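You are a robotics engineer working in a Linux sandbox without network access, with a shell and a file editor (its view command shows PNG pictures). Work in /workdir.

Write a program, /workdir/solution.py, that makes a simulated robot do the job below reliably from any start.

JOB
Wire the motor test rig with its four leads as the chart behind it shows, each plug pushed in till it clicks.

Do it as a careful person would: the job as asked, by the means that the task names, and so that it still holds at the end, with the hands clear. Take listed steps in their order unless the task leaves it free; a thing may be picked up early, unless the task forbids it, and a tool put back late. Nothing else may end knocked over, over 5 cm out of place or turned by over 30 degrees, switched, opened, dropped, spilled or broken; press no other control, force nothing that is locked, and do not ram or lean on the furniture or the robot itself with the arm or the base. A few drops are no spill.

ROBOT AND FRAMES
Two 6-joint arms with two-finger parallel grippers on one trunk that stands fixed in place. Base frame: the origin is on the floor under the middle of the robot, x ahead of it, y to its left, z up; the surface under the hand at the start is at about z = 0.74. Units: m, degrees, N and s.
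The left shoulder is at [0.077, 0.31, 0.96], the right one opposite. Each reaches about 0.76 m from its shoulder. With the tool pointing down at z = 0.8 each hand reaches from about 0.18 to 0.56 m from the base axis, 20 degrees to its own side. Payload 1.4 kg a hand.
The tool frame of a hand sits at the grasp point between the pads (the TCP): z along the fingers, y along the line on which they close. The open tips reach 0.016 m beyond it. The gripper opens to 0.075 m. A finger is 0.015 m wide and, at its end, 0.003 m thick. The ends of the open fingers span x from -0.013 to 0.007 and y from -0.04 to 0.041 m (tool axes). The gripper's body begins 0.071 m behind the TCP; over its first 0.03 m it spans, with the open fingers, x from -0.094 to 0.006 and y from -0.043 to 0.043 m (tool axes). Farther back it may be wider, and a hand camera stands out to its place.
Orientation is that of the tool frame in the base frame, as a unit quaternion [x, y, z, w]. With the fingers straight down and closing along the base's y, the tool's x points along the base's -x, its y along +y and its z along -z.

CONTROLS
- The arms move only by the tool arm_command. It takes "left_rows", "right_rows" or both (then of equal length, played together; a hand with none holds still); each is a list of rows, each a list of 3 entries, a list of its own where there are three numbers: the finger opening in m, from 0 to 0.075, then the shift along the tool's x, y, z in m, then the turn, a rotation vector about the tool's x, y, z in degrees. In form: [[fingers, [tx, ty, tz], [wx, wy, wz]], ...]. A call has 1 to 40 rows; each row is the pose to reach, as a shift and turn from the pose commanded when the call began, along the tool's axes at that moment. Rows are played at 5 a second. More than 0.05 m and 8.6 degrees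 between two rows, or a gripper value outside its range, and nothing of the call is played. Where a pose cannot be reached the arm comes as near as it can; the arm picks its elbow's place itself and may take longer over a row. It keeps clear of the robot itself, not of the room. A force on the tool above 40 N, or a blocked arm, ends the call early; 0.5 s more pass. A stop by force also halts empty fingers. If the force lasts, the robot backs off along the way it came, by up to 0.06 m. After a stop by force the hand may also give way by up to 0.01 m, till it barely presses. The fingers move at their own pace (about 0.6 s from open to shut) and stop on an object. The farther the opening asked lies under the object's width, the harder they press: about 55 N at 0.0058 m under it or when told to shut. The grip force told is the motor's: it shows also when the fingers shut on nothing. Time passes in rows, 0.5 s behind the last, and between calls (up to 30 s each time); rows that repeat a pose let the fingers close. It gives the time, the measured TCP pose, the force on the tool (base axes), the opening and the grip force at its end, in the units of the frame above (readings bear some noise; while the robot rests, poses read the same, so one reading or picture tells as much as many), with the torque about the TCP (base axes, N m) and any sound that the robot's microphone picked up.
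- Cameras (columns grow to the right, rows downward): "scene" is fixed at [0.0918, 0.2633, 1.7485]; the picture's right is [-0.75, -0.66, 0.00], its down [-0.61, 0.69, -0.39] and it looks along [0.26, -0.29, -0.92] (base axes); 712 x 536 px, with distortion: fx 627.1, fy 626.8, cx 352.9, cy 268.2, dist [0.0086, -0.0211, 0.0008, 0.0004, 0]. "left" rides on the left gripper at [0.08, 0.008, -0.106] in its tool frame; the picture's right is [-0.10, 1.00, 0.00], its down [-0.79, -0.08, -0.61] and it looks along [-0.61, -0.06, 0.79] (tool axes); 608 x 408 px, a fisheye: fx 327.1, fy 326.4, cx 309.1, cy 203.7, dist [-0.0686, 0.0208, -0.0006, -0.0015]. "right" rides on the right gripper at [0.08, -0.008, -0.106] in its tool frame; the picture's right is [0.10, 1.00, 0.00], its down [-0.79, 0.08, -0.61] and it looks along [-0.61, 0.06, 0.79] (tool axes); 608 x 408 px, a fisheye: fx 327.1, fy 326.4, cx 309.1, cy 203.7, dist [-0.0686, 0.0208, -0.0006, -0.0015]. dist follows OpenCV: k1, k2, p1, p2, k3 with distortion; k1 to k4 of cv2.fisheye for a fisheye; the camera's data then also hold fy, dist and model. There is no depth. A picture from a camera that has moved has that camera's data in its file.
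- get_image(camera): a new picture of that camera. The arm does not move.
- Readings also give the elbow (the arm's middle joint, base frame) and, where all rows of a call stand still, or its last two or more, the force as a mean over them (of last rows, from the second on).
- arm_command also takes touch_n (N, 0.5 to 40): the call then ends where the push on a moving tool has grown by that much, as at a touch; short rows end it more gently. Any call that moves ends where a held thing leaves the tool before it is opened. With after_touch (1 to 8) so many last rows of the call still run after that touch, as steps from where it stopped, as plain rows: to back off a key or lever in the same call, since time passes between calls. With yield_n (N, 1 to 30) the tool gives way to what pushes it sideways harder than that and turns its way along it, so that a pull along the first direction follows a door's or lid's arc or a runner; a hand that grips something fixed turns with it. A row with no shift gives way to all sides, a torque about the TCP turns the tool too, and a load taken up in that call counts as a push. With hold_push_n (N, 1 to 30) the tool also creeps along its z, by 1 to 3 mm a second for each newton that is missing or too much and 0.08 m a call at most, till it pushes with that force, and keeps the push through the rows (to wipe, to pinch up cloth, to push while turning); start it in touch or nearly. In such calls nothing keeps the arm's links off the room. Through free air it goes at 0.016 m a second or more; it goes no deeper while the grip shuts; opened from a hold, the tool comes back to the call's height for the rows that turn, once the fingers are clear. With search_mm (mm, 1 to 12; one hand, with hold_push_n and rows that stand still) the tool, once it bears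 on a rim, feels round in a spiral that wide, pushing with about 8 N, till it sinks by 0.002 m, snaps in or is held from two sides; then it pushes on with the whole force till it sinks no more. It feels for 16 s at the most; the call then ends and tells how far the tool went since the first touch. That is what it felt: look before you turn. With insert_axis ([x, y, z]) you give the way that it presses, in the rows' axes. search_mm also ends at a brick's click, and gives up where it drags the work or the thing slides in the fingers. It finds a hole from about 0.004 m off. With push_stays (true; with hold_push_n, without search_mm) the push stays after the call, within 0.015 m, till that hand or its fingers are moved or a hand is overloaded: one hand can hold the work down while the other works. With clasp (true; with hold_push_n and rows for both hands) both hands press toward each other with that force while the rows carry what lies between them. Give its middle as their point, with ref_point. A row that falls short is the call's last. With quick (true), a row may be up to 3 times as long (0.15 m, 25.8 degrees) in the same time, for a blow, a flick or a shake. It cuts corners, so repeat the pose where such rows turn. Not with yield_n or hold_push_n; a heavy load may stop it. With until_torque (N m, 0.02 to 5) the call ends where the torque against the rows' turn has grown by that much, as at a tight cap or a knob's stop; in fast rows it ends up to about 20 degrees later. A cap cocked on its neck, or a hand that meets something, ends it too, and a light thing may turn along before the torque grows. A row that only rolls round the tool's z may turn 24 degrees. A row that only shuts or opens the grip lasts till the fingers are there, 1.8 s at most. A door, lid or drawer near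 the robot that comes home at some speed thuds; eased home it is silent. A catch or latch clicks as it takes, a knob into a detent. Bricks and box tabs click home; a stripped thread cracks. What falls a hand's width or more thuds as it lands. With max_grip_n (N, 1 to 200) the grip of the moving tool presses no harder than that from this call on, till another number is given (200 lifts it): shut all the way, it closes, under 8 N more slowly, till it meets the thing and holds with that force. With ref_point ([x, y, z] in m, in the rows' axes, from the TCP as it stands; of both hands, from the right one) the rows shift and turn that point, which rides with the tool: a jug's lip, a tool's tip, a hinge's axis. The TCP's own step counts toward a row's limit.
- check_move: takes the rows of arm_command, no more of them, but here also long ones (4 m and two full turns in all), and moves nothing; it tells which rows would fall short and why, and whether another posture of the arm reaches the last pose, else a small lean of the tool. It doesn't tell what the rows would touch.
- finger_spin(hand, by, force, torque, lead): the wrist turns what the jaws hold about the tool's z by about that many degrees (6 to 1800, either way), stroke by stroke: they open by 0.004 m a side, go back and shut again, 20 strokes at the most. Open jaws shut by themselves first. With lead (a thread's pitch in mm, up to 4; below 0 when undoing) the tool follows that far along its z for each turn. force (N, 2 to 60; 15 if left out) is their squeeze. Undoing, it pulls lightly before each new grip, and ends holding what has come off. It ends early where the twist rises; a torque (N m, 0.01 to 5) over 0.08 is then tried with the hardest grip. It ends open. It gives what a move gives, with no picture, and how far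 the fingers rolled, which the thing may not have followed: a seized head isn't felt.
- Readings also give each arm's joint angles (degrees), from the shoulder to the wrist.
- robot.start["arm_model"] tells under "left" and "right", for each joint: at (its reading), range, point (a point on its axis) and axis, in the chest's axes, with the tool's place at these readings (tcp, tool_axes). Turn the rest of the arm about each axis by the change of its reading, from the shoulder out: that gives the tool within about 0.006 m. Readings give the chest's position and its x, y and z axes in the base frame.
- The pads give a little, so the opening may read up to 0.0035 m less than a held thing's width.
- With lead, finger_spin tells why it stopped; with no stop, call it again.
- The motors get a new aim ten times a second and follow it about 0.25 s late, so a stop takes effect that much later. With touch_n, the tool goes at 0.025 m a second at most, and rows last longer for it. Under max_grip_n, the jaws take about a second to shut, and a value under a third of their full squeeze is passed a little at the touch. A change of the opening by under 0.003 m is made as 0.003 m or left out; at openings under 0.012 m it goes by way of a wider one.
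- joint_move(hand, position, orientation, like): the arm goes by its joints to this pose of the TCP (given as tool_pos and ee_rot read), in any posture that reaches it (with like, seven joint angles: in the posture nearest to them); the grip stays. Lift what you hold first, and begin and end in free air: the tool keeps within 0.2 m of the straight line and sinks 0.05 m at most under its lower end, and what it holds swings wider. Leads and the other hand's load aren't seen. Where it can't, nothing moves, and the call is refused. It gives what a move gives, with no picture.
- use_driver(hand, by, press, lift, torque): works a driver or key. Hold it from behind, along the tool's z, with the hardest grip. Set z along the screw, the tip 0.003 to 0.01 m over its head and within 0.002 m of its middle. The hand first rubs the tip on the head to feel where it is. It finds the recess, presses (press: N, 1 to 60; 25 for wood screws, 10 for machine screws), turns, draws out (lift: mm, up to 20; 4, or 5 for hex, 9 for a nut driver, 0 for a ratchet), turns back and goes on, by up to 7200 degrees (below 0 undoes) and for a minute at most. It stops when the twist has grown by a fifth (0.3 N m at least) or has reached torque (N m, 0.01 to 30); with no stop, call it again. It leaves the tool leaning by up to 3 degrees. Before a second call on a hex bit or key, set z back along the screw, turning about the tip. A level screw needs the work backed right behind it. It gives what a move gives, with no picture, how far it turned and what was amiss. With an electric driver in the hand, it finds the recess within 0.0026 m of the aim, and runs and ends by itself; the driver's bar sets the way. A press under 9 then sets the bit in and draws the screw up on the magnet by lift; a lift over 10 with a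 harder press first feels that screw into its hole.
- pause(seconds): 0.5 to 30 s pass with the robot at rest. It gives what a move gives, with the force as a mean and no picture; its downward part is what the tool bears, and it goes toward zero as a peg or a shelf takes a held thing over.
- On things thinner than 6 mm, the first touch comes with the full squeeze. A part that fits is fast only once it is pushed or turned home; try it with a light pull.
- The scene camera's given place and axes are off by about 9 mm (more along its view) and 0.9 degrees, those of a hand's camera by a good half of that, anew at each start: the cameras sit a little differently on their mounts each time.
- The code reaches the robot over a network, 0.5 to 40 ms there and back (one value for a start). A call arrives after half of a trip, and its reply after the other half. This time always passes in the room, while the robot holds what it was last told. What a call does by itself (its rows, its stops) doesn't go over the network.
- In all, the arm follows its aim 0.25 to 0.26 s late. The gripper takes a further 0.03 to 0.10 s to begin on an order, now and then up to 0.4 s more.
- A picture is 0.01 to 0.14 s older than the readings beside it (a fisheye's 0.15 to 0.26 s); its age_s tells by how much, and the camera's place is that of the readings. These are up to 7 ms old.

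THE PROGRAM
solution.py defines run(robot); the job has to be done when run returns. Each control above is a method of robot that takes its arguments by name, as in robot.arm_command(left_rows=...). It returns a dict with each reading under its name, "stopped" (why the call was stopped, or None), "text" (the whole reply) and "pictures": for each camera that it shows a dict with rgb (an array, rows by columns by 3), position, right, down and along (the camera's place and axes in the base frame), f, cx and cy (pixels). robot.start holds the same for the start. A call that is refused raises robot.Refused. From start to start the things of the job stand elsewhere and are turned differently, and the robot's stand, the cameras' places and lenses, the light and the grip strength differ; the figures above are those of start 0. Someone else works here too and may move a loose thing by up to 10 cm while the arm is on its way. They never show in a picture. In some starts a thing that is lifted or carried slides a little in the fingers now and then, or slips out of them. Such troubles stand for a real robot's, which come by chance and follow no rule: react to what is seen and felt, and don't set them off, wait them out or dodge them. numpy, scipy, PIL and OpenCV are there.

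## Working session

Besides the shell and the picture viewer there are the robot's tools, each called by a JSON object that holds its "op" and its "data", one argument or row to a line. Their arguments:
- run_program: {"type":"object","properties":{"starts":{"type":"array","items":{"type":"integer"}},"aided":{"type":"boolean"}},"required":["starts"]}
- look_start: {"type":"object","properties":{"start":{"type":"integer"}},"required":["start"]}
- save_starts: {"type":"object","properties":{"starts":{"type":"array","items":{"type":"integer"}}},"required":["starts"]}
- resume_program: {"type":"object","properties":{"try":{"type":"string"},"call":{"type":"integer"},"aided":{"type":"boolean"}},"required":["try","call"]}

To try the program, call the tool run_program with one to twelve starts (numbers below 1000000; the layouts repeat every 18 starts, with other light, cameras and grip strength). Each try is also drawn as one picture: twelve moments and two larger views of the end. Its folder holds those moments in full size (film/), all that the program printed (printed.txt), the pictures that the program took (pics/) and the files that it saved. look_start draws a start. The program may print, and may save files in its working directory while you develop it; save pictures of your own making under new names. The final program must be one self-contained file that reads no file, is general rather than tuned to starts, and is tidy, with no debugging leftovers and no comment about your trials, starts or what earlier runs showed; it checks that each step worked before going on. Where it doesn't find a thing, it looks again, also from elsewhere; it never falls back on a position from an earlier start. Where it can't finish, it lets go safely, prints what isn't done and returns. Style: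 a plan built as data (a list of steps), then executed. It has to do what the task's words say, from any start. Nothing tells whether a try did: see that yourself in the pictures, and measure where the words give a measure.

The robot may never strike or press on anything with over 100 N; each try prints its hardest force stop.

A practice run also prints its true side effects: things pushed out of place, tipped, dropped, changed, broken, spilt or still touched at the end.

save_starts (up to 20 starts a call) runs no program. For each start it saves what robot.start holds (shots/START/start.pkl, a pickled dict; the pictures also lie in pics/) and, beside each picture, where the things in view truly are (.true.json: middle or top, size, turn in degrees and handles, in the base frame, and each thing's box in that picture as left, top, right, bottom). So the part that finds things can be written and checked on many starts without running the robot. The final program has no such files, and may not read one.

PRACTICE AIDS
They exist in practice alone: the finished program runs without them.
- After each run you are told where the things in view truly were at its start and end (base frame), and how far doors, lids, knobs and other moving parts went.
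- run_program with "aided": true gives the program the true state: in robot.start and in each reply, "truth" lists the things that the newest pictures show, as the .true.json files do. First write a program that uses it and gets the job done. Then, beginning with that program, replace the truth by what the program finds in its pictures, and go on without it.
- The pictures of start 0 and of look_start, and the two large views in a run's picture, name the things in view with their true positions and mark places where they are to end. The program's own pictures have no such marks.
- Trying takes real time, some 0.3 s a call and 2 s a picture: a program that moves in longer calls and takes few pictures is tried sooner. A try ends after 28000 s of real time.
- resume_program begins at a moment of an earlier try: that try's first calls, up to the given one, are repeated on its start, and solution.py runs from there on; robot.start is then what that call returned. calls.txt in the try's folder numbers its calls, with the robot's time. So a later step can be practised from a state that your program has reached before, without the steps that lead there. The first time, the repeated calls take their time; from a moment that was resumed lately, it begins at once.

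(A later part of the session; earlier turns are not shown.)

```bash
cd /workdir/dev; cat p3_solids.py p4_plugs.py
```

```text
# ---------------------------------------------------------------- solids and their outlines

class Solid:
    """A convex body: the hull of its corners, grown all round by `rounding`."""

    def __init__(self, corners, rounding=0.0):
        self.corners, self.rounding = np.array(corners, float), rounding
        hull = ConvexHull(self.corners)
        self.planes = np.unique(hull.equations.round(6), axis=0)
        edges = [(np.delete(hull.simplices[face], k), hull.equations[[face, other]])
                 for face, others in enumerate(hull.neighbors) for k, other in enumerate(others)
                 if face < other and hull.equations[face, :3] @ hull.equations[other, :3] < 0.99999]
        self.ends = self.corners[np.array([ends for ends, _ in edges])]
        self.sides = np.array([sides for _, sides in edges])

    def hides(self, eye, points, margin=0.0):
        """Which points the body, grown by a margin, covers when seen from the eye."""
        height = self.planes[:, :3] @ eye + self.planes[:, 3] - margin - self.rounding
        rate = (points - eye) @ self.planes[:, :3].T
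        crossing = -height / np.where(np.abs(rate) < 1e-12, 1e-12, rate)
        return np.where(rate < 0, crossing, 0).max(-1) < np.where(rate >= 0, crossing, 1).min(-1)

    def edges(self, eye, spacing):
        """Points along the edges that show: where, which way the edge runs, and whether it is part of the outline."""
        facing = self.sides[..., :3] @ eye + self.sides[..., 3] > 0
        sharp = (self.sides[:, 0, :3] * self.sides[:, 1, :3]).sum(1) < 0.5
        outline = facing[:, 0] != facing[:, 1]
        rows = []
        for index in np.flatnonzero(outline | facing.all(1) & sharp):
            (a, b), ridge = self.ends[index], unit(self.sides[index, :, :3].sum(0))
            if np.cross(a - eye, b - a) @ ridge < 0:
                a, b = b, a
            out = self.rounding * (unit(np.cross(a - eye, b - a)) if outline[index] else ridge)
            count = max(1, round(np.linalg.norm(b - a) / spacing))
            rows += [np.r_[a + out + (b - a) * (k + 0.5) / count, unit(b - a), outline[index]] for k in range(count)]
        rows = np.array(rows)
        return rows[:, :3], rows[:, 3:6], rows[:, 6] > 0

    def cover(self, view, place):
        """The body's outline in a picture, as a polygon; `place` is its pose in the camera's axes."""
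        along = np.linspace(0, 1, 6)[:, None, None]
        pixels = view.pixels(apply(place, self.ends[:, 0] * along + self.ends[:, 1] * (1 - along)))
        return cv2.convexHull(np.rint(pixels.reshape(-1, 2)).astype(np.int32))


def block(xs, ys, zs, rounding=0.0):
    xs, ys, zs = np.array([xs, ys, zs]) + [rounding, -rounding]
    return Solid([(x, y, z) for x in xs for y in ys for z in zs], rounding)


def rod(sections, rounding=0.0):
    """A round body along x, from its core's radius at several places."""
    angles = np.radians(np.arange(0, 360, 15))
    return Solid([(x, r * np.cos(a), r * np.sin(a)) for x, r in sections for a in angles], rounding)


def edge_normals(view, place, points, tangents):
    """Pixels of edge points, and the edges' outward directions there."""
    pixels = view.pixels(apply(place, points))
    along = unit(view.pixels(apply(place, points + 1e-4 * tangents)) - pixels)
    return pixels, np.c_[-along[:, 1], along[:, 0]]


def edge_offsets(view, pixels, normals, reach, liking):
    """How far out along its normal each edge really lies, and how clear it is. `liking` rates inner and outer colours."""
    steps = np.arange(-reach - 1.5, reach + 1.6, 0.5)
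    profile = sample(view.rgb, pixels[:, None] + normals[:, None] * steps[:, None])
    inner, outer = profile[:, :-6], profile[:, 6:]
    change = outer - inner
    steepness = ((profile[:, 4:-2] - profile[:, 2:-4]) * unit(change)).sum(-1)
    clarity = steepness * liking(inner, outer)
    best = (clarity * np.exp(-0.5 * (steps[3:-3] / reach) ** 2)).argmax(1)
    row = np.arange(len(pixels))
    rises = (np.diff(profile[row[:, None], best[:, None] + np.arange(7)], axis=1) * change[row, best, None]).sum(-1)
    rises = np.maximum(rises, 0) ** 2 + 1e-9
    return steps[3 + best] + rises @ np.arange(-1.25, 1.3, 0.5) / rises.sum(1), clarity[row, best]


def showing_edges(parts, eye, spacing):
    """The edge points of these bodies that none of the others hides, with the number of the body they belong to."""
    found = []
    for index, part in enumerate(parts):
        points, tangents, outline = part.edges(eye, spacing)
        shows = ~np.any([other.hides(eye, points, 2e-4) for other in parts if other is not part], axis=0)
        found.append((points[shows], tangents[shows], outline[shows], np.full(shows.sum(), index)))
    return [np.concatenate(column) for column in zip(*found)]


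# ---------------------------------------------------------------- the hand

# A finger's cross-sections from tip to root, in tool axes with its pad at y = 0: z, the inner and outer y of the
# face toward the camera, and the x and y of the far edge.
FINGER = [(0.016, 0.0, 0.00266, -0.0047, 0.0), (0.002, 0.0, 0.0052, -0.0175, 0.0),
          (-0.011, 0.0009, 0.0075, -0.0294, 0.0009), (-0.049, 0.004, 0.0234, -0.067, 0.004),
          (-0.066, 0.005, 0.0245, -0.085, 0.005)]
FINGER_BACK = 0.0065
PINCH = np.array([0.001, 0, 0.009])  # the middle of where the pads touch a plug
RAIL = ((-0.094, 0.007), (-0.038, 0.038), (-0.100, -0.0635))


@lru_cache(64)
def gripper(opening):
    """The pieces of the two fingers at this opening, and the rail they ride on."""
    rings = [np.array([(FINGER_BACK, inner, z), (FINGER_BACK, outer, z), (x, y, z), (x, y + 0.001, z)])
             for z, inner, outer, x, y in FINGER]
    return [Solid((np.r_[a, b] + [0, opening / 2, 0]) * [1, side, 1])
            for a, b in zip(rings, rings[1:]) for side in (1, -1)] + [block(*RAIL)]


def hand_mask(view, mount, opening):
    mask = np.zeros(view.grey.shape, np.uint8)
    for part in gripper(round(opening, 4)):
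        cv2.fillConvexPoly(mask, part.cover(view, inverse(mount)), 1)
    return cv2.dilate(mask, np.ones((3, 3))) > 0


def find_mount(view, guess, cover, opening):
    """The camera's pose in the tool frame, from the outline of the fingers: pose, covariance, share that agrees."""
    points, tangents, outline, _ = showing_edges(gripper(round(opening, 4)), guess[:3, 3], 0.001)
    use = outline & (points[:, 2] > -0.045)
    points, tangents = points[use], tangents[use]
    normals = edge_normals(view, inverse(guess), points, tangents)[1]
    light = np.log(cv2.GaussianBlur(view.grey, (0, 0), 1.5) + 12)

    def costs(shifts):
        pixels = view.project(points[::2] - shifts[:, None], guess)
        inner, outer = sample(light, pixels - 2.5 * normals[::2]), sample(light, pixels + 2.5 * normals[::2])
        return -np.clip(outer - inner, -0.5, 0.5).mean(1)

    def darker_inside(inner, outer):
        return inner.mean(-1) < 0.7 * outer.mean(-1)

    step = np.r_[0, 0, 0, search(costs, cover[3:, 3:], 0.001, rounds=25)[0]]
    for reach in (4, 2, 2):
        pixels, normals = edge_normals(view, inverse(nudged(guess, step)), points, tangents)
        offsets, clarity = edge_offsets(view, pixels, normals, reach, darker_inside)
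        found, weight = pixels + normals * offsets[:, None], (clarity > 6)[:, None] / 1.5

        def misfit(step):
            return ((view.project(points, nudged(guess, step)) - found) * normals).sum(1, keepdims=True) * weight

        step, rest = fit(misfit, step, cover, 0.15 * reach)
    return nudged(guess, step), rest, np.mean((clarity > 6) & (np.abs(offsets) < 1))


# ---------------------------------------------------------------- the plugs
# Plug frame: the origin on the axis where the nose leaves the body, x along the nose, z across the flat side.

@dataclass(frozen=True)
class Kind:
    """A kind of lead: the hues of its plugs and cord, the size of body and nose, and how round their edges are."""
    name: str
    hue: tuple
    cord_hue: tuple
    round: bool
    body: tuple
    nose: tuple
    rounding: tuple


# A hue is an angle on the colour circle, how far it may be off, and how strong the colour usually is.
RED = Kind("red", (70, 19, 0.45), (3, 13, 0.45), False, (0.028, 0.021, 0.0108), (0.010, 0.018, 0.0078), (0.001, 0.0007))
BLUE = Kind("blue", (-121, 22, 0.33), (-121, 22, 0.3), True, (0.028, 0.012, 0.012), (0.014, 0.0035, 0.0035), (0.0005, 0.0015))
BLACK = Kind("black", (30, 16, 0.42), None, False, (0.028, 0.021, 0.0108), (0.010, 0.018, 0.006), (0.001, 0.0007))
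KINDS = (RED, BLUE, BLACK)
SLEEVE = 0.008
EDGE_NOISE = 1.2
LYING_DOUBT = spread((7, 7, 6), (0.005, 0.005, 0.0035))


@lru_cache(None)
def plug_parts(kind):
    """Body, nose and the cord's sleeve."""
    (length, width, height), (nose, nose_width, nose_height), (body_round, nose_round) = kind.body, kind.nose, kind.rounding
    sleeve = rod([(-length, 0.004), (-length - SLEEVE, 0.003)])
    if kind.round:
        return [rod([(x, width / 2 - body_round) for x in (body_round - length, -body_round)], body_round),
                rod([(x, nose_width / 2 - nose_round) for x in (0, nose - nose_round)], nose_round), sleeve]
    return [block((-length, 0), (-width / 2, width / 2), (-height / 2, height / 2), body_round),
            block((-0.002, nose), (-nose_width / 2, nose_width / 2), (-nose_height / 2, nose_height / 2), nose_round), sleeve]


def tint(rgb, hue):
    """How strongly pixels have this hue: 0 not at all, 1 as strongly as is usual."""
    angle, width, usual = hue
    a, b = rgb[..., 0] - rgb[..., 1], rgb[..., 1] - rgb[..., 2]
    off = (np.degrees(np.arctan2(b, a)) - angle + 180) % 360 - 180
    return np.exp(-(off / width) ** 4) * np.hypot(a, b) / (rgb.max(axis=-1) + 12) / usual


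def likeness(rgb, hue):
    return np.clip(2 * tint(rgb, hue) - 0.7, 0, 1)


def plug_edges(view, camera, kind, place, hand):
    """The visible outline of a plug's coloured part: points, their pixels, outward normals and share of the outline.

    `hand` is None, or the opening of the fingers that hold the plug.
    """
    parts, eye = plug_parts(kind), apply(inverse(place), camera[:3, 3])
    points, tangents, outline, part = showing_edges(parts, eye, 0.001)
    pixels, normals = edge_normals(view, inverse(camera) @ place, points, tangents)
    if kind.round:
        use = outline & (part == 0)
    else:
        beyond = points + 0.05 * unit(points - eye)
        use = outline & ((part == 0) & ~parts[1].hides(eye, beyond) | (part == 1) & ~parts[0].hides(eye, beyond))
    if hand is None:
        use &= view.shows(pixels)
    else:
        use &= ~np.any([piece.hides(camera[:3, 3], apply(place, points), -0.0003)
                        for piece in gripper(round(hand, 4))[:4]], axis=0)
    lengths = np.linalg.norm(view.project(apply(place, points + 0.001 * tangents), camera) - pixels, axis=1)
    return points[use], pixels[use], normals[use], lengths[use]


def rough_plug(view, camera, kind, guess, cover, hand=None):
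    """Search round the guess for the pose at which the plug's outline parts its colour from the rest."""
    points, _, normals, lengths = plug_edges(view, camera, kind, guess, hand)
    if len(points) < 10:
        return guess
    image = cv2.GaussianBlur(np.minimum(tint(view.rgb, kind.hue), 1), (0, 0), 1.5)

    def costs(steps):
        turned = np.einsum("nij,pj->npi", Rotation.from_rotvec(steps[:, :3]).as_matrix() @ guess[:3, :3], points)
        pixels = view.project(turned + guess[:3, 3] + steps[:, None, 3:], camera)
        return (sample(image, pixels + 2.5 * normals) - sample(image, pixels - 2.5 * normals)) @ lengths / lengths.sum()

    return nudged(guess, search(costs, cover, 0.002, 500, 30)[0])


def plug_evidence(view, camera, kind, place, reach, hand):
    """The plug's edge points, the pixels where they are found, the edges' normals and how much each one counts."""
    points, pixels, normals, lengths = plug_edges(view, camera, kind, place, hand)
    if not len(points):
        return points, pixels, normals, lengths

    def liking(inner, outer):
        inside, outside = tint(inner, kind.hue), tint(outer, kind.hue)
        return np.clip(2.5 * inside - 0.4, 0, 1) * np.clip(0.35 + 2 * (inside - outside), 0.1, 1)

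    offsets, clarity = edge_offsets(view, pixels, normals, reach, liking)
    return points, pixels + normals * offsets[:, None], normals, np.clip(clarity / 8 - 0.3, 0, 1) * np.sqrt(lengths / 2.5)


def edge_errors(view, camera, guess, step, points, found, normals):
    """How far out of the found edges a plug's points lie after this step.

    Blur makes a plug look a little larger or smaller than it is; that is the step's seventh entry, in pixels.
    """
    pixels = view.project(apply(nudged(guess, step[:6]), points), camera)
    return ((pixels - found) * normals).sum(1, keepdims=True) + step[6]


def fine_plug(view, camera, kind, guess, cover, place, hand=None):
    """Refine `place` on the plug's edges: pose, covariance, and the share of the edges that are where they should be."""
    for reach in (5, 3, 2, 2):
        *edges, weight = plug_evidence(view, camera, kind, place, reach, hand)
        if weight.sum() < 5:
            return guess, cover, 0.0
        step, rest = fit(lambda step: edge_errors(view, camera, guess, step, *edges) * weight[:, None] / EDGE_NOISE,
                         np.r_[difference(place, guess), 0], block_diag(cover, 0.4 ** 2), 0.3 * reach / EDGE_NOISE)
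        place = nudged(guess, step[:6])
    errors = edge_errors(view, camera, guess, step, *edges)[:, 0]
    return place, rest[:6, :6], float(np.mean((weight > 0.15) & (np.abs(errors) < 0.8)))


def fit_held(view, mount, kind, taken, opening):
    """A picture says little about a held plug's distance, so that is left nearly as it is in the pose `taken`."""
    ray, axes = unit(taken[:3, 3] - mount[:3, 3]), taken[:3, :3]
    across, cover = np.eye(3) - np.outer(ray, ray), spread((1 if kind.round else 6, 5, 1.5), (0.003, 0.0007, 0.003))
    cover[:3, :3] = axes @ cover[:3, :3] @ axes.T
    cover[3:, 3:] = across @ cover[3:, 3:] @ across + 0.0015 ** 2 * np.outer(ray, ray)
    starts = (taken, rough_plug(view, mount, kind, taken, cover, opening))
    place, _, share = max((fine_plug(view, mount, kind, taken, cover, start, opening) for start in starts), key=lambda hit: hit[2])
    return place, share


def find_held(view, mount, kind, taken, opening):
    """A plug that was gripped in the pose `taken` (tool frame) may have swung round between the pads since.

    Gives that pose brought up to date, the pose as it is seen, and the share of the plug's edges that agree with it.
    """
    best = (taken, *fit_held(view, mount, kind, taken, opening))
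    if best[2] > 0.8:
        return best
    swung = [pose(turn("y", angle), PINCH) @ pose(None, -PINCH) @ taken for angle in (-12, 12, -24, 24, -36, 36, -50, 50)]
    other = max(((guess, *fit_held(view, mount, kind, guess, opening)) for guess in swung), key=lambda hit: hit[2])
    return other if other[2] > best[2] + 0.1 else best


def hidden_share(view, kind, place):
    """How much of the top of a held flat plug is hidden by something of another colour."""
    top = [[(along * -kind.body[0], across * kind.body[1], kind.body[2] / 2) for along in np.linspace(0.3, 0.95, 6)]
           for across in np.linspace(-0.42, 0.42, 15)]
    return float(np.mean(sample(tint(view.rgb, kind.hue), view.project(apply(place, top))) < 0.3))


def find_seated(view, kind, home):
    """How far a plug stands out of the socket at `home`: None if the picture doesn't show it, infinite if there is no plug."""
    if not view.shows(view.project(apply(home, list(product((0, -0.02, -0.045), (-0.012, 0.012), (0,)))))).all():
        return None
    points, _, normals, lengths = plug_edges(view, view.pose, kind, home, None)
    rear, gaps = points[:, 0] < -0.012, np.arange(-0.004, 0.016, 0.001)
    colour = np.minimum(tint(view.rgb, kind.hue) * view.rgb.max(axis=-1) / np.median(view.grey), 1)
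    pixels = view.project(apply(home, points[rear] - gaps[:, None, None] * (1, 0, 0)))
    contrast = sample(colour, pixels - 1.5 * normals[rear]) - sample(colour, pixels + 1.5 * normals[rear])
    scores = np.average(contrast, axis=1, weights=lengths[rear])
    if scores.max() < 0.3:
        return np.inf
    step = np.r_[0, 0, 0, -max(gaps[scores.argmax()], 0), 0, 0, 0]
    for reach in (3, 2, 2):
        points, found, normals, weight = plug_evidence(view, view.pose, kind, nudged(home, step[:6]), reach, None)
        weight = (weight * (points[:, 0] < -0.012) / 0.6)[:, None]
        step = fit(lambda step: edge_errors(view, view.pose, home, step, points, found, normals) * weight, step,
                   block_diag(spread((1, 1.5, 3), (0.004, 0.0005, 0.0003)), 0.3 ** 2), 0.5 * reach)[0]
    return -step[3]


def silhouette(view, parts, place, grow=0):
    mask = np.zeros(view.grey.shape, np.uint8)
    for part in parts:
        cv2.fillConvexPoly(mask, part.cover(view, inverse(view.pose) @ place), 1)
    return cv2.dilate(mask, np.ones((2 * grow + 1, 2 * grow + 1))) > 0


def cord_likeness(view, kind):
    """How much each pixel looks like this kind's cord; a black one is whatever is dull and much darker than around."""
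    if kind.cord_hue:
        return likeness(view.rgb, kind.cord_hue)
    around = cv2.medianBlur(np.clip(view.grey, 0, 255).astype(np.uint8), 25) + 12.0
    dark = np.clip(2.5 * np.log(around / (view.grey + 12)) - 0.7, 0, 1)
    return (dark * np.exp(-(tones(view.rgb)[..., :2] ** 2).sum(-1) / 0.47 ** 2)).astype(np.float32)


def lying(kind, x, y, heading):
    """The pose of a plug that lies flat on the table with the middle of its body at this place."""
    return pose(turn("z", heading), (x, y, kind.body[2] / 2)) @ pose(None, (kind.body[0] / 2, 0, 0))


def best_lying(view, kind, colour, cord, spots):
    """Of all headings and these pixels for its middle, the one that fits a plug best: score and pose."""
    middle = view.on_level(spots.mean(axis=0), kind.body[2] / 2)[0]
    shifts = (spots - view.project(middle))[:, None]
    tail = np.outer(np.arange(-0.052, -0.037, 0.002), (1, 0, 0))
    best = (0.0, None)
    for heading in range(0, 360, 12):
        place = lying(kind, *middle[:2], heading)
        points, tangents, outline, part = showing_edges(plug_parts(kind), apply(inverse(place), view.pose[:3, 3]), 0.003)
        use = outline & (part <= (0 if kind.round else 1))
        pixels, normals = edge_normals(view, inverse(view.pose) @ place, points[use], tangents[use])
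        inner, outer = (sample(colour, pixels + way * 1.8 * normals + shifts) for way in (-1, 1))
        scores = (inner - 0.6 * outer).mean(1) + 0.25 * sample(cord, view.project(apply(place, tail)) + shifts).mean(1)
        if scores.max() > best[0]:
            found = view.on_level(spots[scores.argmax()], kind.body[2] / 2)[0]
            best = (scores.max(), lying(kind, *found[:2], heading))
    return best


def find_plugs(view, kind, region):
    """The plugs of a kind that lie in this region of a placed picture: score, pose and covariance, best first."""
    colour = likeness(view.rgb, kind.hue) * region
    cord = cv2.dilate(cord_likeness(view, kind), np.ones((3, 3)))
    found = []
    while len(found) < 6:
        depth = cv2.distanceTransform((colour > 0.5).astype(np.uint8), cv2.DIST_L2, 3)
        _, deepest, _, peak = cv2.minMaxLoc(depth)
        if deepest < 2.8:
            break
        blobs = cv2.connectedComponents((depth > 0.55 * deepest).astype(np.uint8))[1]
        blob = blobs == blobs[peak[::-1]]
        spots = np.argwhere(blob)[:, ::-1].astype(float)
        score, place = best_lying(view, kind, colour, cord, spots[::1 + len(spots) // 500])
        if score > 0.5:
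            place, doubt, _ = fine_plug(view, view.pose, kind, place, LYING_DOUBT, place)
            found.append((score, place, doubt))
            blob = silhouette(view, plug_parts(kind), place, 1)
        colour[blob] = 0
        colour[peak[::-1]] = 0
    return sorted(found, key=lambda hit: -hit[0])
```

```bash
cd /workdir/dev; cat p6_arm.py p7_table.py
```

```text
class Friction:
    """How far each joint rests from its command: at `centre - band` after turning forward, `centre + band` after back."""

    def __init__(self):
        self.values = np.c_[np.zeros(6), [0.35, 1.4, 1.1, 0.8, 0.7, 0.85]]
        self.cover = np.array([np.diag([doubt, doubt]) ** 2 for doubt in (0.1, 0.4, 0.3, 0.2, 0.15, 0.15)])

    def lead(self, ways):
        """How far the command has to run ahead of joints that turn these ways."""
        return ways * self.values[:, 1] - self.values[:, 0]

    def learn(self, travel, ways, lead, sliding):
        drift = np.minimum(0.04 * np.sqrt(travel) + 0.03, 0.3) * np.array([0.3, 1, 1, 0.5, 0.4, 0.4])
        self.cover += drift[:, None, None] ** 2 * np.diag([0.3, 1.0])
        surprise = lead - self.lead(ways)
        for j in np.flatnonzero(sliding | (ways * surprise > 0)):
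            slopes = np.array([-1.0, ways[j]])
            gain = self.cover[j] @ slopes / (slopes @ self.cover[j] @ slopes + 0.02 ** 2)
            self.values[j] += gain * surprise[j]
            self.cover[j] -= np.outer(gain, slopes @ self.cover[j])
        self.values[:, 1] = np.clip(self.values[:, 1], 0.1, 3.0)

    def reset_centre(self, doubt):
        self.values[:, 0] = 0
        self.cover = np.array([np.diag([doubt, 0.25]) ** 2] * 6)


class Setback(Exception):
    """Something didn't go as planned; the step is begun again from a new look."""


class Arm:
    """One arm with its camera. Poses are true ones in the rig frame, as far as the pictures have taught them.

    `errors` holds what is being learnt: the joints' offsets, the rig's place, the camera's place on the hand, and
    the place of the plug that the hand is about to take.
    """

    def __init__(self, robot, side, heard):
        self.robot, self.side, self.heard, self.outward = robot, side, heard, 1 if side == "left" else -1
        start = robot.start
        self.chain = Chain(start["arm_model"][side], pose(np.array(start["chest axes"]).T, start["chest position"]))
        self.read(start)
        self.command, self.grip, self.seen_at = self.angles, min(self.opening, 0.075), self.angles
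        self.friction, self.adrift = Friction(), True
        view = View(start["pictures"][side])
        self.nominal_mount = inverse(self.chain.forward(self.angles)[0]) @ view.reported
        self.errors, self.cover = np.zeros(24), block_diag(np.diag(DOUBTS ** 2), LYING_DOUBT)
        self.watched, self.knows_rig = np.eye(4), False
        self.find_fingers(view)

    def read(self, reply):
        tool = pose(Rotation.from_quat(reply[self.side + "_ee_rot"]).as_matrix(), reply[self.side + "_tool_pos"])
        self.angles = self.chain.solve(tool, np.array(reply[self.side + "_joint angles"])[self.chain.moving])[0]
        self.opening = reply[self.side + "_opening"]
        self.listen(reply)

    def listen(self, reply):
        self.heard.update(re.findall("[a-z]+", str(reply.get("heard") or "")))

    # ---- where things are

    def rig(self, errors):
        return nudged(pose(None, BENCH), errors[6:12])

    def tool_for(self, errors):
        return inverse(self.rig(errors)) @ self.chain.forward(self.angles + errors[:6])[0]

    def mount_for(self, errors):
        return nudged(self.nominal_mount, errors[12:18])

    def camera_for(self, errors):
        return self.tool_for(errors) @ self.mount_for(errors)

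    def plug_for(self, errors):
        return nudged(self.watched, errors[18:])

    @property
    def tool(self):
        return self.tool_for(self.errors)

    @property
    def mount(self):
        return self.mount_for(self.errors)

    def angles_for(self, goal, near):
        return self.chain.solve(self.rig(self.errors) @ goal, near + self.errors[:6], JOINT_STOPS)[0] - self.errors[:6]

    def strain(self, goal):
        """How awkward a pose is for this arm: 0 with room to spare, 1 or more where it is out of reach."""
        angles, reached = self.chain.solve(self.rig(self.errors) @ goal, EASY_POSTURE * [self.outward, 1, 1, 1, 1, 1])
        room = np.minimum(angles - self.chain.limits[:, 0], self.chain.limits[:, 1] - angles)
        tight = max((1 - room / JOINT_MARGINS).max(), -self.chain.body_room(angles) / 0.012)
        return float(np.exp(tight)) if reached else np.inf

    # ---- looking

    def learn(self, predict, measure):
        """Correct the errors by a pose that `measure(guess, covariance)` finds; it gives None where it finds none."""
        guess = predict(self.errors)
        slopes = np.array([difference(predict(self.errors + probe), guess) / 1e-4 for probe in 1e-4 * np.eye(24)]).T
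        before = slopes @ self.cover @ slopes.T
        found = measure(guess, before)
        if found is None:
            return False
        gain = self.cover @ slopes.T @ np.linalg.inv(before)
        self.errors = self.errors + gain @ difference(found[0], guess)
        for _ in range(2):
            self.errors += gain @ difference(found[0], predict(self.errors))
        self.cover = self.cover - gain @ (before - found[1]) @ gain.T
        return True

    def find_fingers(self, view):
        def measure(guess, cover):
            mount, rest, share = find_mount(view, guess, cover, self.opening)
            return (mount, rest) if share > 0.45 else None
        return self.learn(self.mount_for, measure)

    def find_rig(self, view):
        def measure(guess, cover):
            if np.trace(cover[3:, 3:]) < 0.015 ** 2:
                camera, rest, view.marks = fine_camera(view, guess, cover, guess)
            if len(view.marks) < 5:
                camera, rest, view.marks = fine_camera(view, guess, cover, rough_camera(view, guess, cover))
            return (camera, rest) if len(view.marks) >= 3 else None
        return self.learn(self.camera_for, measure)

    def watch(self, place, doubt):
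        self.watched, self.errors[18:] = place, 0
        self.cover = block_diag(self.cover[:18, :18], doubt)

    def find_plug(self, view, kind, least):
        """Find the watched plug again. Seen from several heights it is placed in space, and it steadies the hand."""
        def measure(guess, cover):
            rough = rough_plug(view, np.eye(4), kind, guess, cover + spread(3, 0.002))
            place, rest, share = fine_plug(view, np.eye(4), kind, guess, cover, rough)
            note("_fit", share=share)
            return (place, rest) if share > least else None
        self.cover[18:, 18:] += spread(0.7, 0.0003)
        return self.learn(lambda errors: inverse(self.camera_for(errors)) @ self.plug_for(errors), measure)

    def look(self, fingers=False):
        """Take a picture and work out where it was taken from."""
        reply = self.robot.get_image(camera=self.side)
        self.listen(reply)
        view = View(reply["pictures"][self.side])
        self.cover[:6, :6] += np.diag(0.04 ** 2 + 0.06 ** 2 * np.minimum(np.abs(self.angles - self.seen_at), 30))
        self.seen_at = self.angles
        if fingers:
            self.find_fingers(view)
        view.free &= ~hand_mask(view, self.mount, self.opening)
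        self.find_rig(view)
        view.pose = self.camera_for(self.errors)
        return view

    def forget_rig(self):
        self.errors[:12] = 0
        self.cover = block_diag(np.diag(DOUBTS[:12] ** 2), self.cover[12:, 12:])

    # ---- moving

    def rows_between(self, last, command):
        """Joint commands that lead from one to the other in steps short enough for a row."""
        step = difference(self.chain.forward(command)[0], self.chain.forward(last)[0])
        if np.linalg.norm(step[3:]) < 0.048 and np.degrees(np.linalg.norm(step[:3])) < 8.3:
            return [command]
        middle = (last + command) / 2
        return self.rows_between(last, middle) + self.rows_between(middle, command)

    def send(self, commands):
        """Play joint commands as rows. Gives None if they ran to their end, else the reply that says otherwise."""
        steps = [step for pair in zip([self.command] + commands, commands) for step in self.rows_between(*pair)]
        for first in range(0, len(steps), 40):
            origin = inverse(self.chain.forward(self.command)[0])
            shifts = [origin @ self.chain.forward(step)[0] for step in steps[first:first + 40]]
            rows = [[self.grip, shift[:3, 3].tolist(), Rotation.from_matrix(shift[:3, :3]).as_rotvec(degrees=True).tolist()]
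                    for shift in shifts]
            try:
                reply = self.robot.arm_command(**{self.side + "_rows": rows})
            except self.robot.Refused as refusal:
                raise Setback(f"a move was refused: {refusal}") from refusal
            self.read(reply)
            if reply["stopped"] or "out of reach" in reply["text"]:
                self.command, self.adrift = self.angles, True
                self.friction.reset_centre(1.0)
                return reply
            self.command = steps[first:first + 40][-1]
        return None

    def anchor(self):
        """Rows build on the last command, which is known only roughly after a stop; a move by joints sets it afresh."""
        tool = self.chain.forward(self.command)[0]
        like = np.zeros(7)
        like[self.chain.moving] = self.command
        try:
            self.read(self.robot.joint_move(hand=self.side, position=tool[:3, 3].tolist(), like=like.tolist(),
                                            orientation=Rotation.from_matrix(tool[:3, :3]).as_quat().tolist()))
        except self.robot.Refused:
            return
        self.adrift = False
        self.friction.reset_centre(0.15)

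    def play(self, track, rest=3, daring=1.0, free=True):
        """Take the joints along this track, with the command leading them as their friction asks."""
        start = self.angles
        lead, ways, turned_at, commands = self.command - start, np.zeros(6), start, []
        for before, after in zip([start] + track, track):
            new_ways = np.where(np.abs(after - before) > 0.02, np.sign(after - before), ways)
            turned_at, ways = np.where(new_ways != ways, before, turned_at), new_ways
            wanted = self.friction.lead(ways)
            lead = np.where(ways != 0, wanted - (1 - daring) * np.clip(wanted - lead, -2, 2) / 2, lead)
            commands.append(after + lead)
        amiss = self.send(commands + commands[-1:] * rest)
        if amiss and amiss["stopped"]:
            raise Setback(f"the {self.side} arm was stopped")
        if free and not amiss:
            self.friction.learn(np.abs(self.angles - start), ways, self.command - self.angles,
                                ways * (self.angles - turned_at) > 0.1)

    def follow(self, goals, pace=0.03, **manner):
        """Move straight through these poses at `pace` metres a row."""
        track, here = [self.angles], self.tool
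        for goal in goals:
            step = difference(goal, here)
            count = int(max(np.linalg.norm(step[3:]) / pace, np.degrees(np.linalg.norm(step[:3])) / 6)) + 1
            for part in np.arange(1, count + 1) / count:
                track.append(self.angles_for(nudged(here, part * step), track[-1]))
            here = goal
        self.play(track[1:], **manner)

    def travel(self, goal, level, pace=0.03):
        """Rise to this level, cross over and come down to the goal."""
        up, over = (shifted(place, z=max(0, level - place[2, 3])) for place in (self.tool, goal))
        self.follow([up, up, over, over, goal], pace)
        if self.adrift and goal[2, 3] > 0.2:
            self.anchor()
        self.settle(goal, 0.02)
        if distance(self.tool, goal) > 0.03:
            raise Setback(f"the {self.side} hand didn't get where it was sent")

    def settle(self, goal, within):
        """Top up a move through free air till the hand rests at the goal or gets no nearer."""
        gap = np.inf
        while within < distance(self.tool, goal) < 0.8 * gap:
            gap = distance(self.tool, goal)
            self.follow([goal], rest=2, daring=0.85)

    def dab(self, goal, free=False):
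        """Draw back and creep forward to the goal, every joint arriving from one side so that it comes to rest exactly."""
        end = self.angles_for(goal, self.angles)
        begin = self.angles_for(shifted(goal, x=-0.012), end)
        run_up = np.where(end >= begin, 1, -1) * np.maximum(0, 0.5 - np.abs(end - begin) / 2)
        clear = self.angles_for(shifted(self.tool, x=-0.006), self.angles)
        creep = [begin + (end - begin) * part - run_up * max(0, 1 - 2 * part) for part in np.linspace(0, 1, 9)]
        self.play([clear, clear, creep[0]] + creep, rest=1, free=free)
        note("_dab", side=self.side, begin=begin, end=end, got=self.angles, command=self.command, friction=self.friction.values.copy(), free=free)

    def pressing(self, goal, point, force):
        """The command under which the soft joints rest at the goal while `point` (tool axes) exerts this force."""
        angles = self.angles_for(goal, self.angles)
        ways = np.clip((self.angles_for(shifted(goal, x=0.002 * np.sign(force[0])), angles) - angles) / 0.05, -1, 1)
        tool, slopes = self.chain.forward(angles + self.errors[:6])
        push = self.rig(self.errors)[:3, :3] @ force
        torques = np.degrees(slopes).T @ np.r_[np.cross(tool[:3, :3] @ point, push), push]
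        return angles + self.friction.lead(ways) + torques / STIFFNESS

    def push(self, goal, point, force):
        """Exert this force for a moment, and ease off again."""
        force = np.array(force, float)
        light, firm = self.pressing(goal, point, force / abs(force[0])), self.pressing(goal, point, force)
        self.send(list(np.linspace(light, firm, int(abs(force[0]) / 5) + 2)) + [firm, firm, light, light])

    def fingers(self, opening):
        self.grip = opening
        self.send([self.command] * 4)


# ---------------------------------------------------------------- the table

CELL = 0.002
CORNER = np.array([-0.34, -0.34])
GRID = CORNER + CELL * np.stack(np.mgrid[:170, :340], axis=-1)

# What the hand keeps clear of, as ranges of x, y and z: the rig, its base, and whatever stands to the right of it.
FIXTURES = [((0.0, 0.2), (right, left), (0, top)) for left, right, top, _, _ in MODULES] + [
    ((-0.006, 0.2), (-0.262, 0.262), (0, 0.012)), ((0.025, 0.2), (-0.262, 0.262), (0, 0.13)),
    ((-0.24, 0.1), (-0.6, -0.308), (0, 0.02)), ((-0.24, 0.1), (-0.6, -0.318), (0, 0.062))]


def socket_pose(socket):
    return pose(None, (0, SOCKETS[socket], SOCKET_HEIGHT))


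def cells(points):
    index = np.clip(np.rint((points[..., :2] - CORNER) / CELL).astype(int), 0, np.array(GRID.shape[:2]) - 1)
    return index[..., 0], index[..., 1]


def clearances(blocked):
    """For each cell, how far away the nearest blocked one is."""
    return CELL * np.minimum(cv2.distanceTransform((~blocked).astype(np.uint8), cv2.DIST_L2, 5), 50)


@dataclass(eq=False)
class Plug:
    """One end of a lead. It is `fresh` if it has been seen since the last thing was moved."""
    kind: Kind
    lead: str
    pose: np.ndarray = None
    doubt: np.ndarray = None
    fresh: bool = False

    def update(self, place, doubt):
        """Note where the plug has been seen. Half hidden it may seem turned end for end; it hasn't if it lies where it did."""
        middle = (-self.kind.body[0] / 2, 0, 0)
        if self.pose is None or self.pose[:3, 0] @ place[:3, 0] > -0.9 or np.linalg.norm(
                apply(place, middle) - apply(self.pose, middle)) > 0.015:
            self.pose, self.doubt = place, doubt
        self.fresh = True

    def footprint(self):
        local = apply(inverse(self.pose), np.dstack([GRID, np.zeros(GRID.shape[:2])]))
        nose = (local[..., 0] > 0) & (local[..., 0] < self.kind.nose[0]) & (np.abs(local[..., 1]) < self.kind.nose[1] / 2)
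        return nose | (np.abs(local[..., 0] + self.kind.body[0] / 2) < self.kind.body[0] / 2) & (
            np.abs(local[..., 1]) < self.kind.body[1] / 2)


class Table:
    """What is known of the loose plugs, the cords and the sockets that have been filled."""

    def __init__(self, leads):
        self.plugs = [Plug(kind, lead) for lead, kind in leads.items() for _ in range(2)]
        self.seated = {}  # the plug in each socket
        self.cords = {kind: np.zeros(GRID.shape[:2], bool) for kind in KINDS}

    def seat(self, plug, socket):
        self.plugs = [other for other in self.plugs if other is not plug]
        self.seated[socket], plug.pose = plug, socket_pose(socket)

    def unseat(self, socket):
        self.plugs.append(self.seated.pop(socket))

    def other_end(self, plug):
        return next(other for other in [*self.plugs, *self.seated.values()] if other.lead == plug.lead and other is not plug)

    def entangled(self, plug):
        """Whether this plug's lead lies loose, with its cord over or under that of another loose lead."""
        band = clearances(self.cords[plug.kind]) < 0.0055
        parts = cv2.connectedComponents(band.astype(np.uint8))[1]
        tail = apply(plug.pose, np.outer(np.arange(-0.09, -0.035, 0.005), (1, 0, 0)))
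        own = band & np.isin(parts, parts[cells(tail)])
        return self.other_end(plug) in self.plugs and any(
            (own & self.cords[other.kind]).sum() > 8 for other in self.plugs if other.kind is not plug.kind)

    def disturbed(self):
        for plug in self.plugs:
            plug.fresh = False

    def take_in(self, view):
        """Bring plugs and cords up to date from a picture taken from above."""
        floor = view.on_level(np.mgrid[:view.width, :view.height].T, 0.005).reshape(view.height, view.width, 3)
        region = (view.free & (floor[..., 0] < -0.008) & (floor[..., 0] > -0.33) & (np.abs(floor[..., 1]) < 0.31)
                  & (np.abs(floor[..., 1] - view.pose[1, 3]) < 0.25))
        for plug in self.seated.values():
            region &= ~silhouette(view, plug_parts(plug.kind), plug.pose, 3)
        inner = cv2.erode(region.astype(np.uint8), np.ones((7, 7))) > 0
        bodies = np.zeros(region.shape, bool)
        for kind in KINDS:
            known = [plug for plug in self.plugs if plug.kind is kind]
            found = [hit[1:] for hit in find_plugs(view, kind, region)] if known else []
            self.match(known, [hit for hit in found if shows_whole(view, inner, kind, hit[0])],
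                       lambda place: shows_whole(view, inner, kind, place))
            for place, _ in found:
                bodies |= silhouette(view, plug_parts(kind)[0 if kind.round else 2:], place, 2)
        pixels = view.project(np.dstack([GRID, np.full(GRID.shape[:2], 0.003)]))
        seen = view.shows(pixels) & (sample(region.astype(np.float32), pixels) > 0.9)
        for kind in KINDS:
            self.cords[kind][seen] = sample(cord_likeness(view, kind) * ~bodies, pixels)[seen] > 0.4

    @staticmethod
    def match(known, found, in_sight):
        """Give each pose that was found to the plug that it most likely belongs to."""
        def cost(plug, place):
            if plug.pose is None:
                return 0.02 ** 2
            gap = distance(plug.pose, place)
            return gap ** 2 + (0 if gap < 0.02 or in_sight(plug.pose) else 0.1 ** 2)

        costs = np.array([[cost(plug, place) for place, _ in found] for plug in known]).reshape(len(known), len(found))
        for row, column in zip(*linear_sum_assignment(costs + 1e-6 * np.arange(len(found)))):
            known[row].update(*found[column])

    def pair_up(self, kind):
        """Sort the four plugs of two leads of one colour into pairs by following their cords; the left pair first."""
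        plugs = [plug for plug in self.plugs if plug.kind is kind]
        if len(plugs) < 4:
            return
        toll = np.where(self.cords[kind], 0.01, 1.0)
        index = np.arange(toll.size).reshape(toll.shape)
        a, b = np.r_[index[1:].ravel(), index[:, 1:].ravel()], np.r_[index[:-1].ravel(), index[:, :-1].ravel()]
        tails = [index[cells(apply(plug.pose, (-0.04, 0, 0)))] for plug in plugs]
        graph = csr_matrix((np.minimum(toll.flat[a], toll.flat[b]), (a, b)), shape=(toll.size, toll.size))
        gaps = dijkstra(graph, directed=False, indices=tails)[:, tails]
        pairs = min((((0, 1), (2, 3)), ((0, 2), (1, 3)), ((0, 3), (1, 2))), key=lambda two: gaps[two[0]] + gaps[two[1]])
        pairs = sorted(pairs, key=lambda pair: -sum(plugs[i].pose[1, 3] for i in pair))
        for lead, (a, b) in zip([plug.lead for plug in plugs[::2]], pairs):
            plugs[a].lead = plugs[b].lead = lead


def shows_whole(view, region, kind, place):
    """Whether both ends of a plug's body lie in this region of the picture."""
    pixels = view.project(apply(place, [[(0, 0, 0), (-kind.body[0], 0, 0)]]))
    return bool((view.shows(pixels) & (sample(region.astype(np.float32), pixels) > 0.5)).all())
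```

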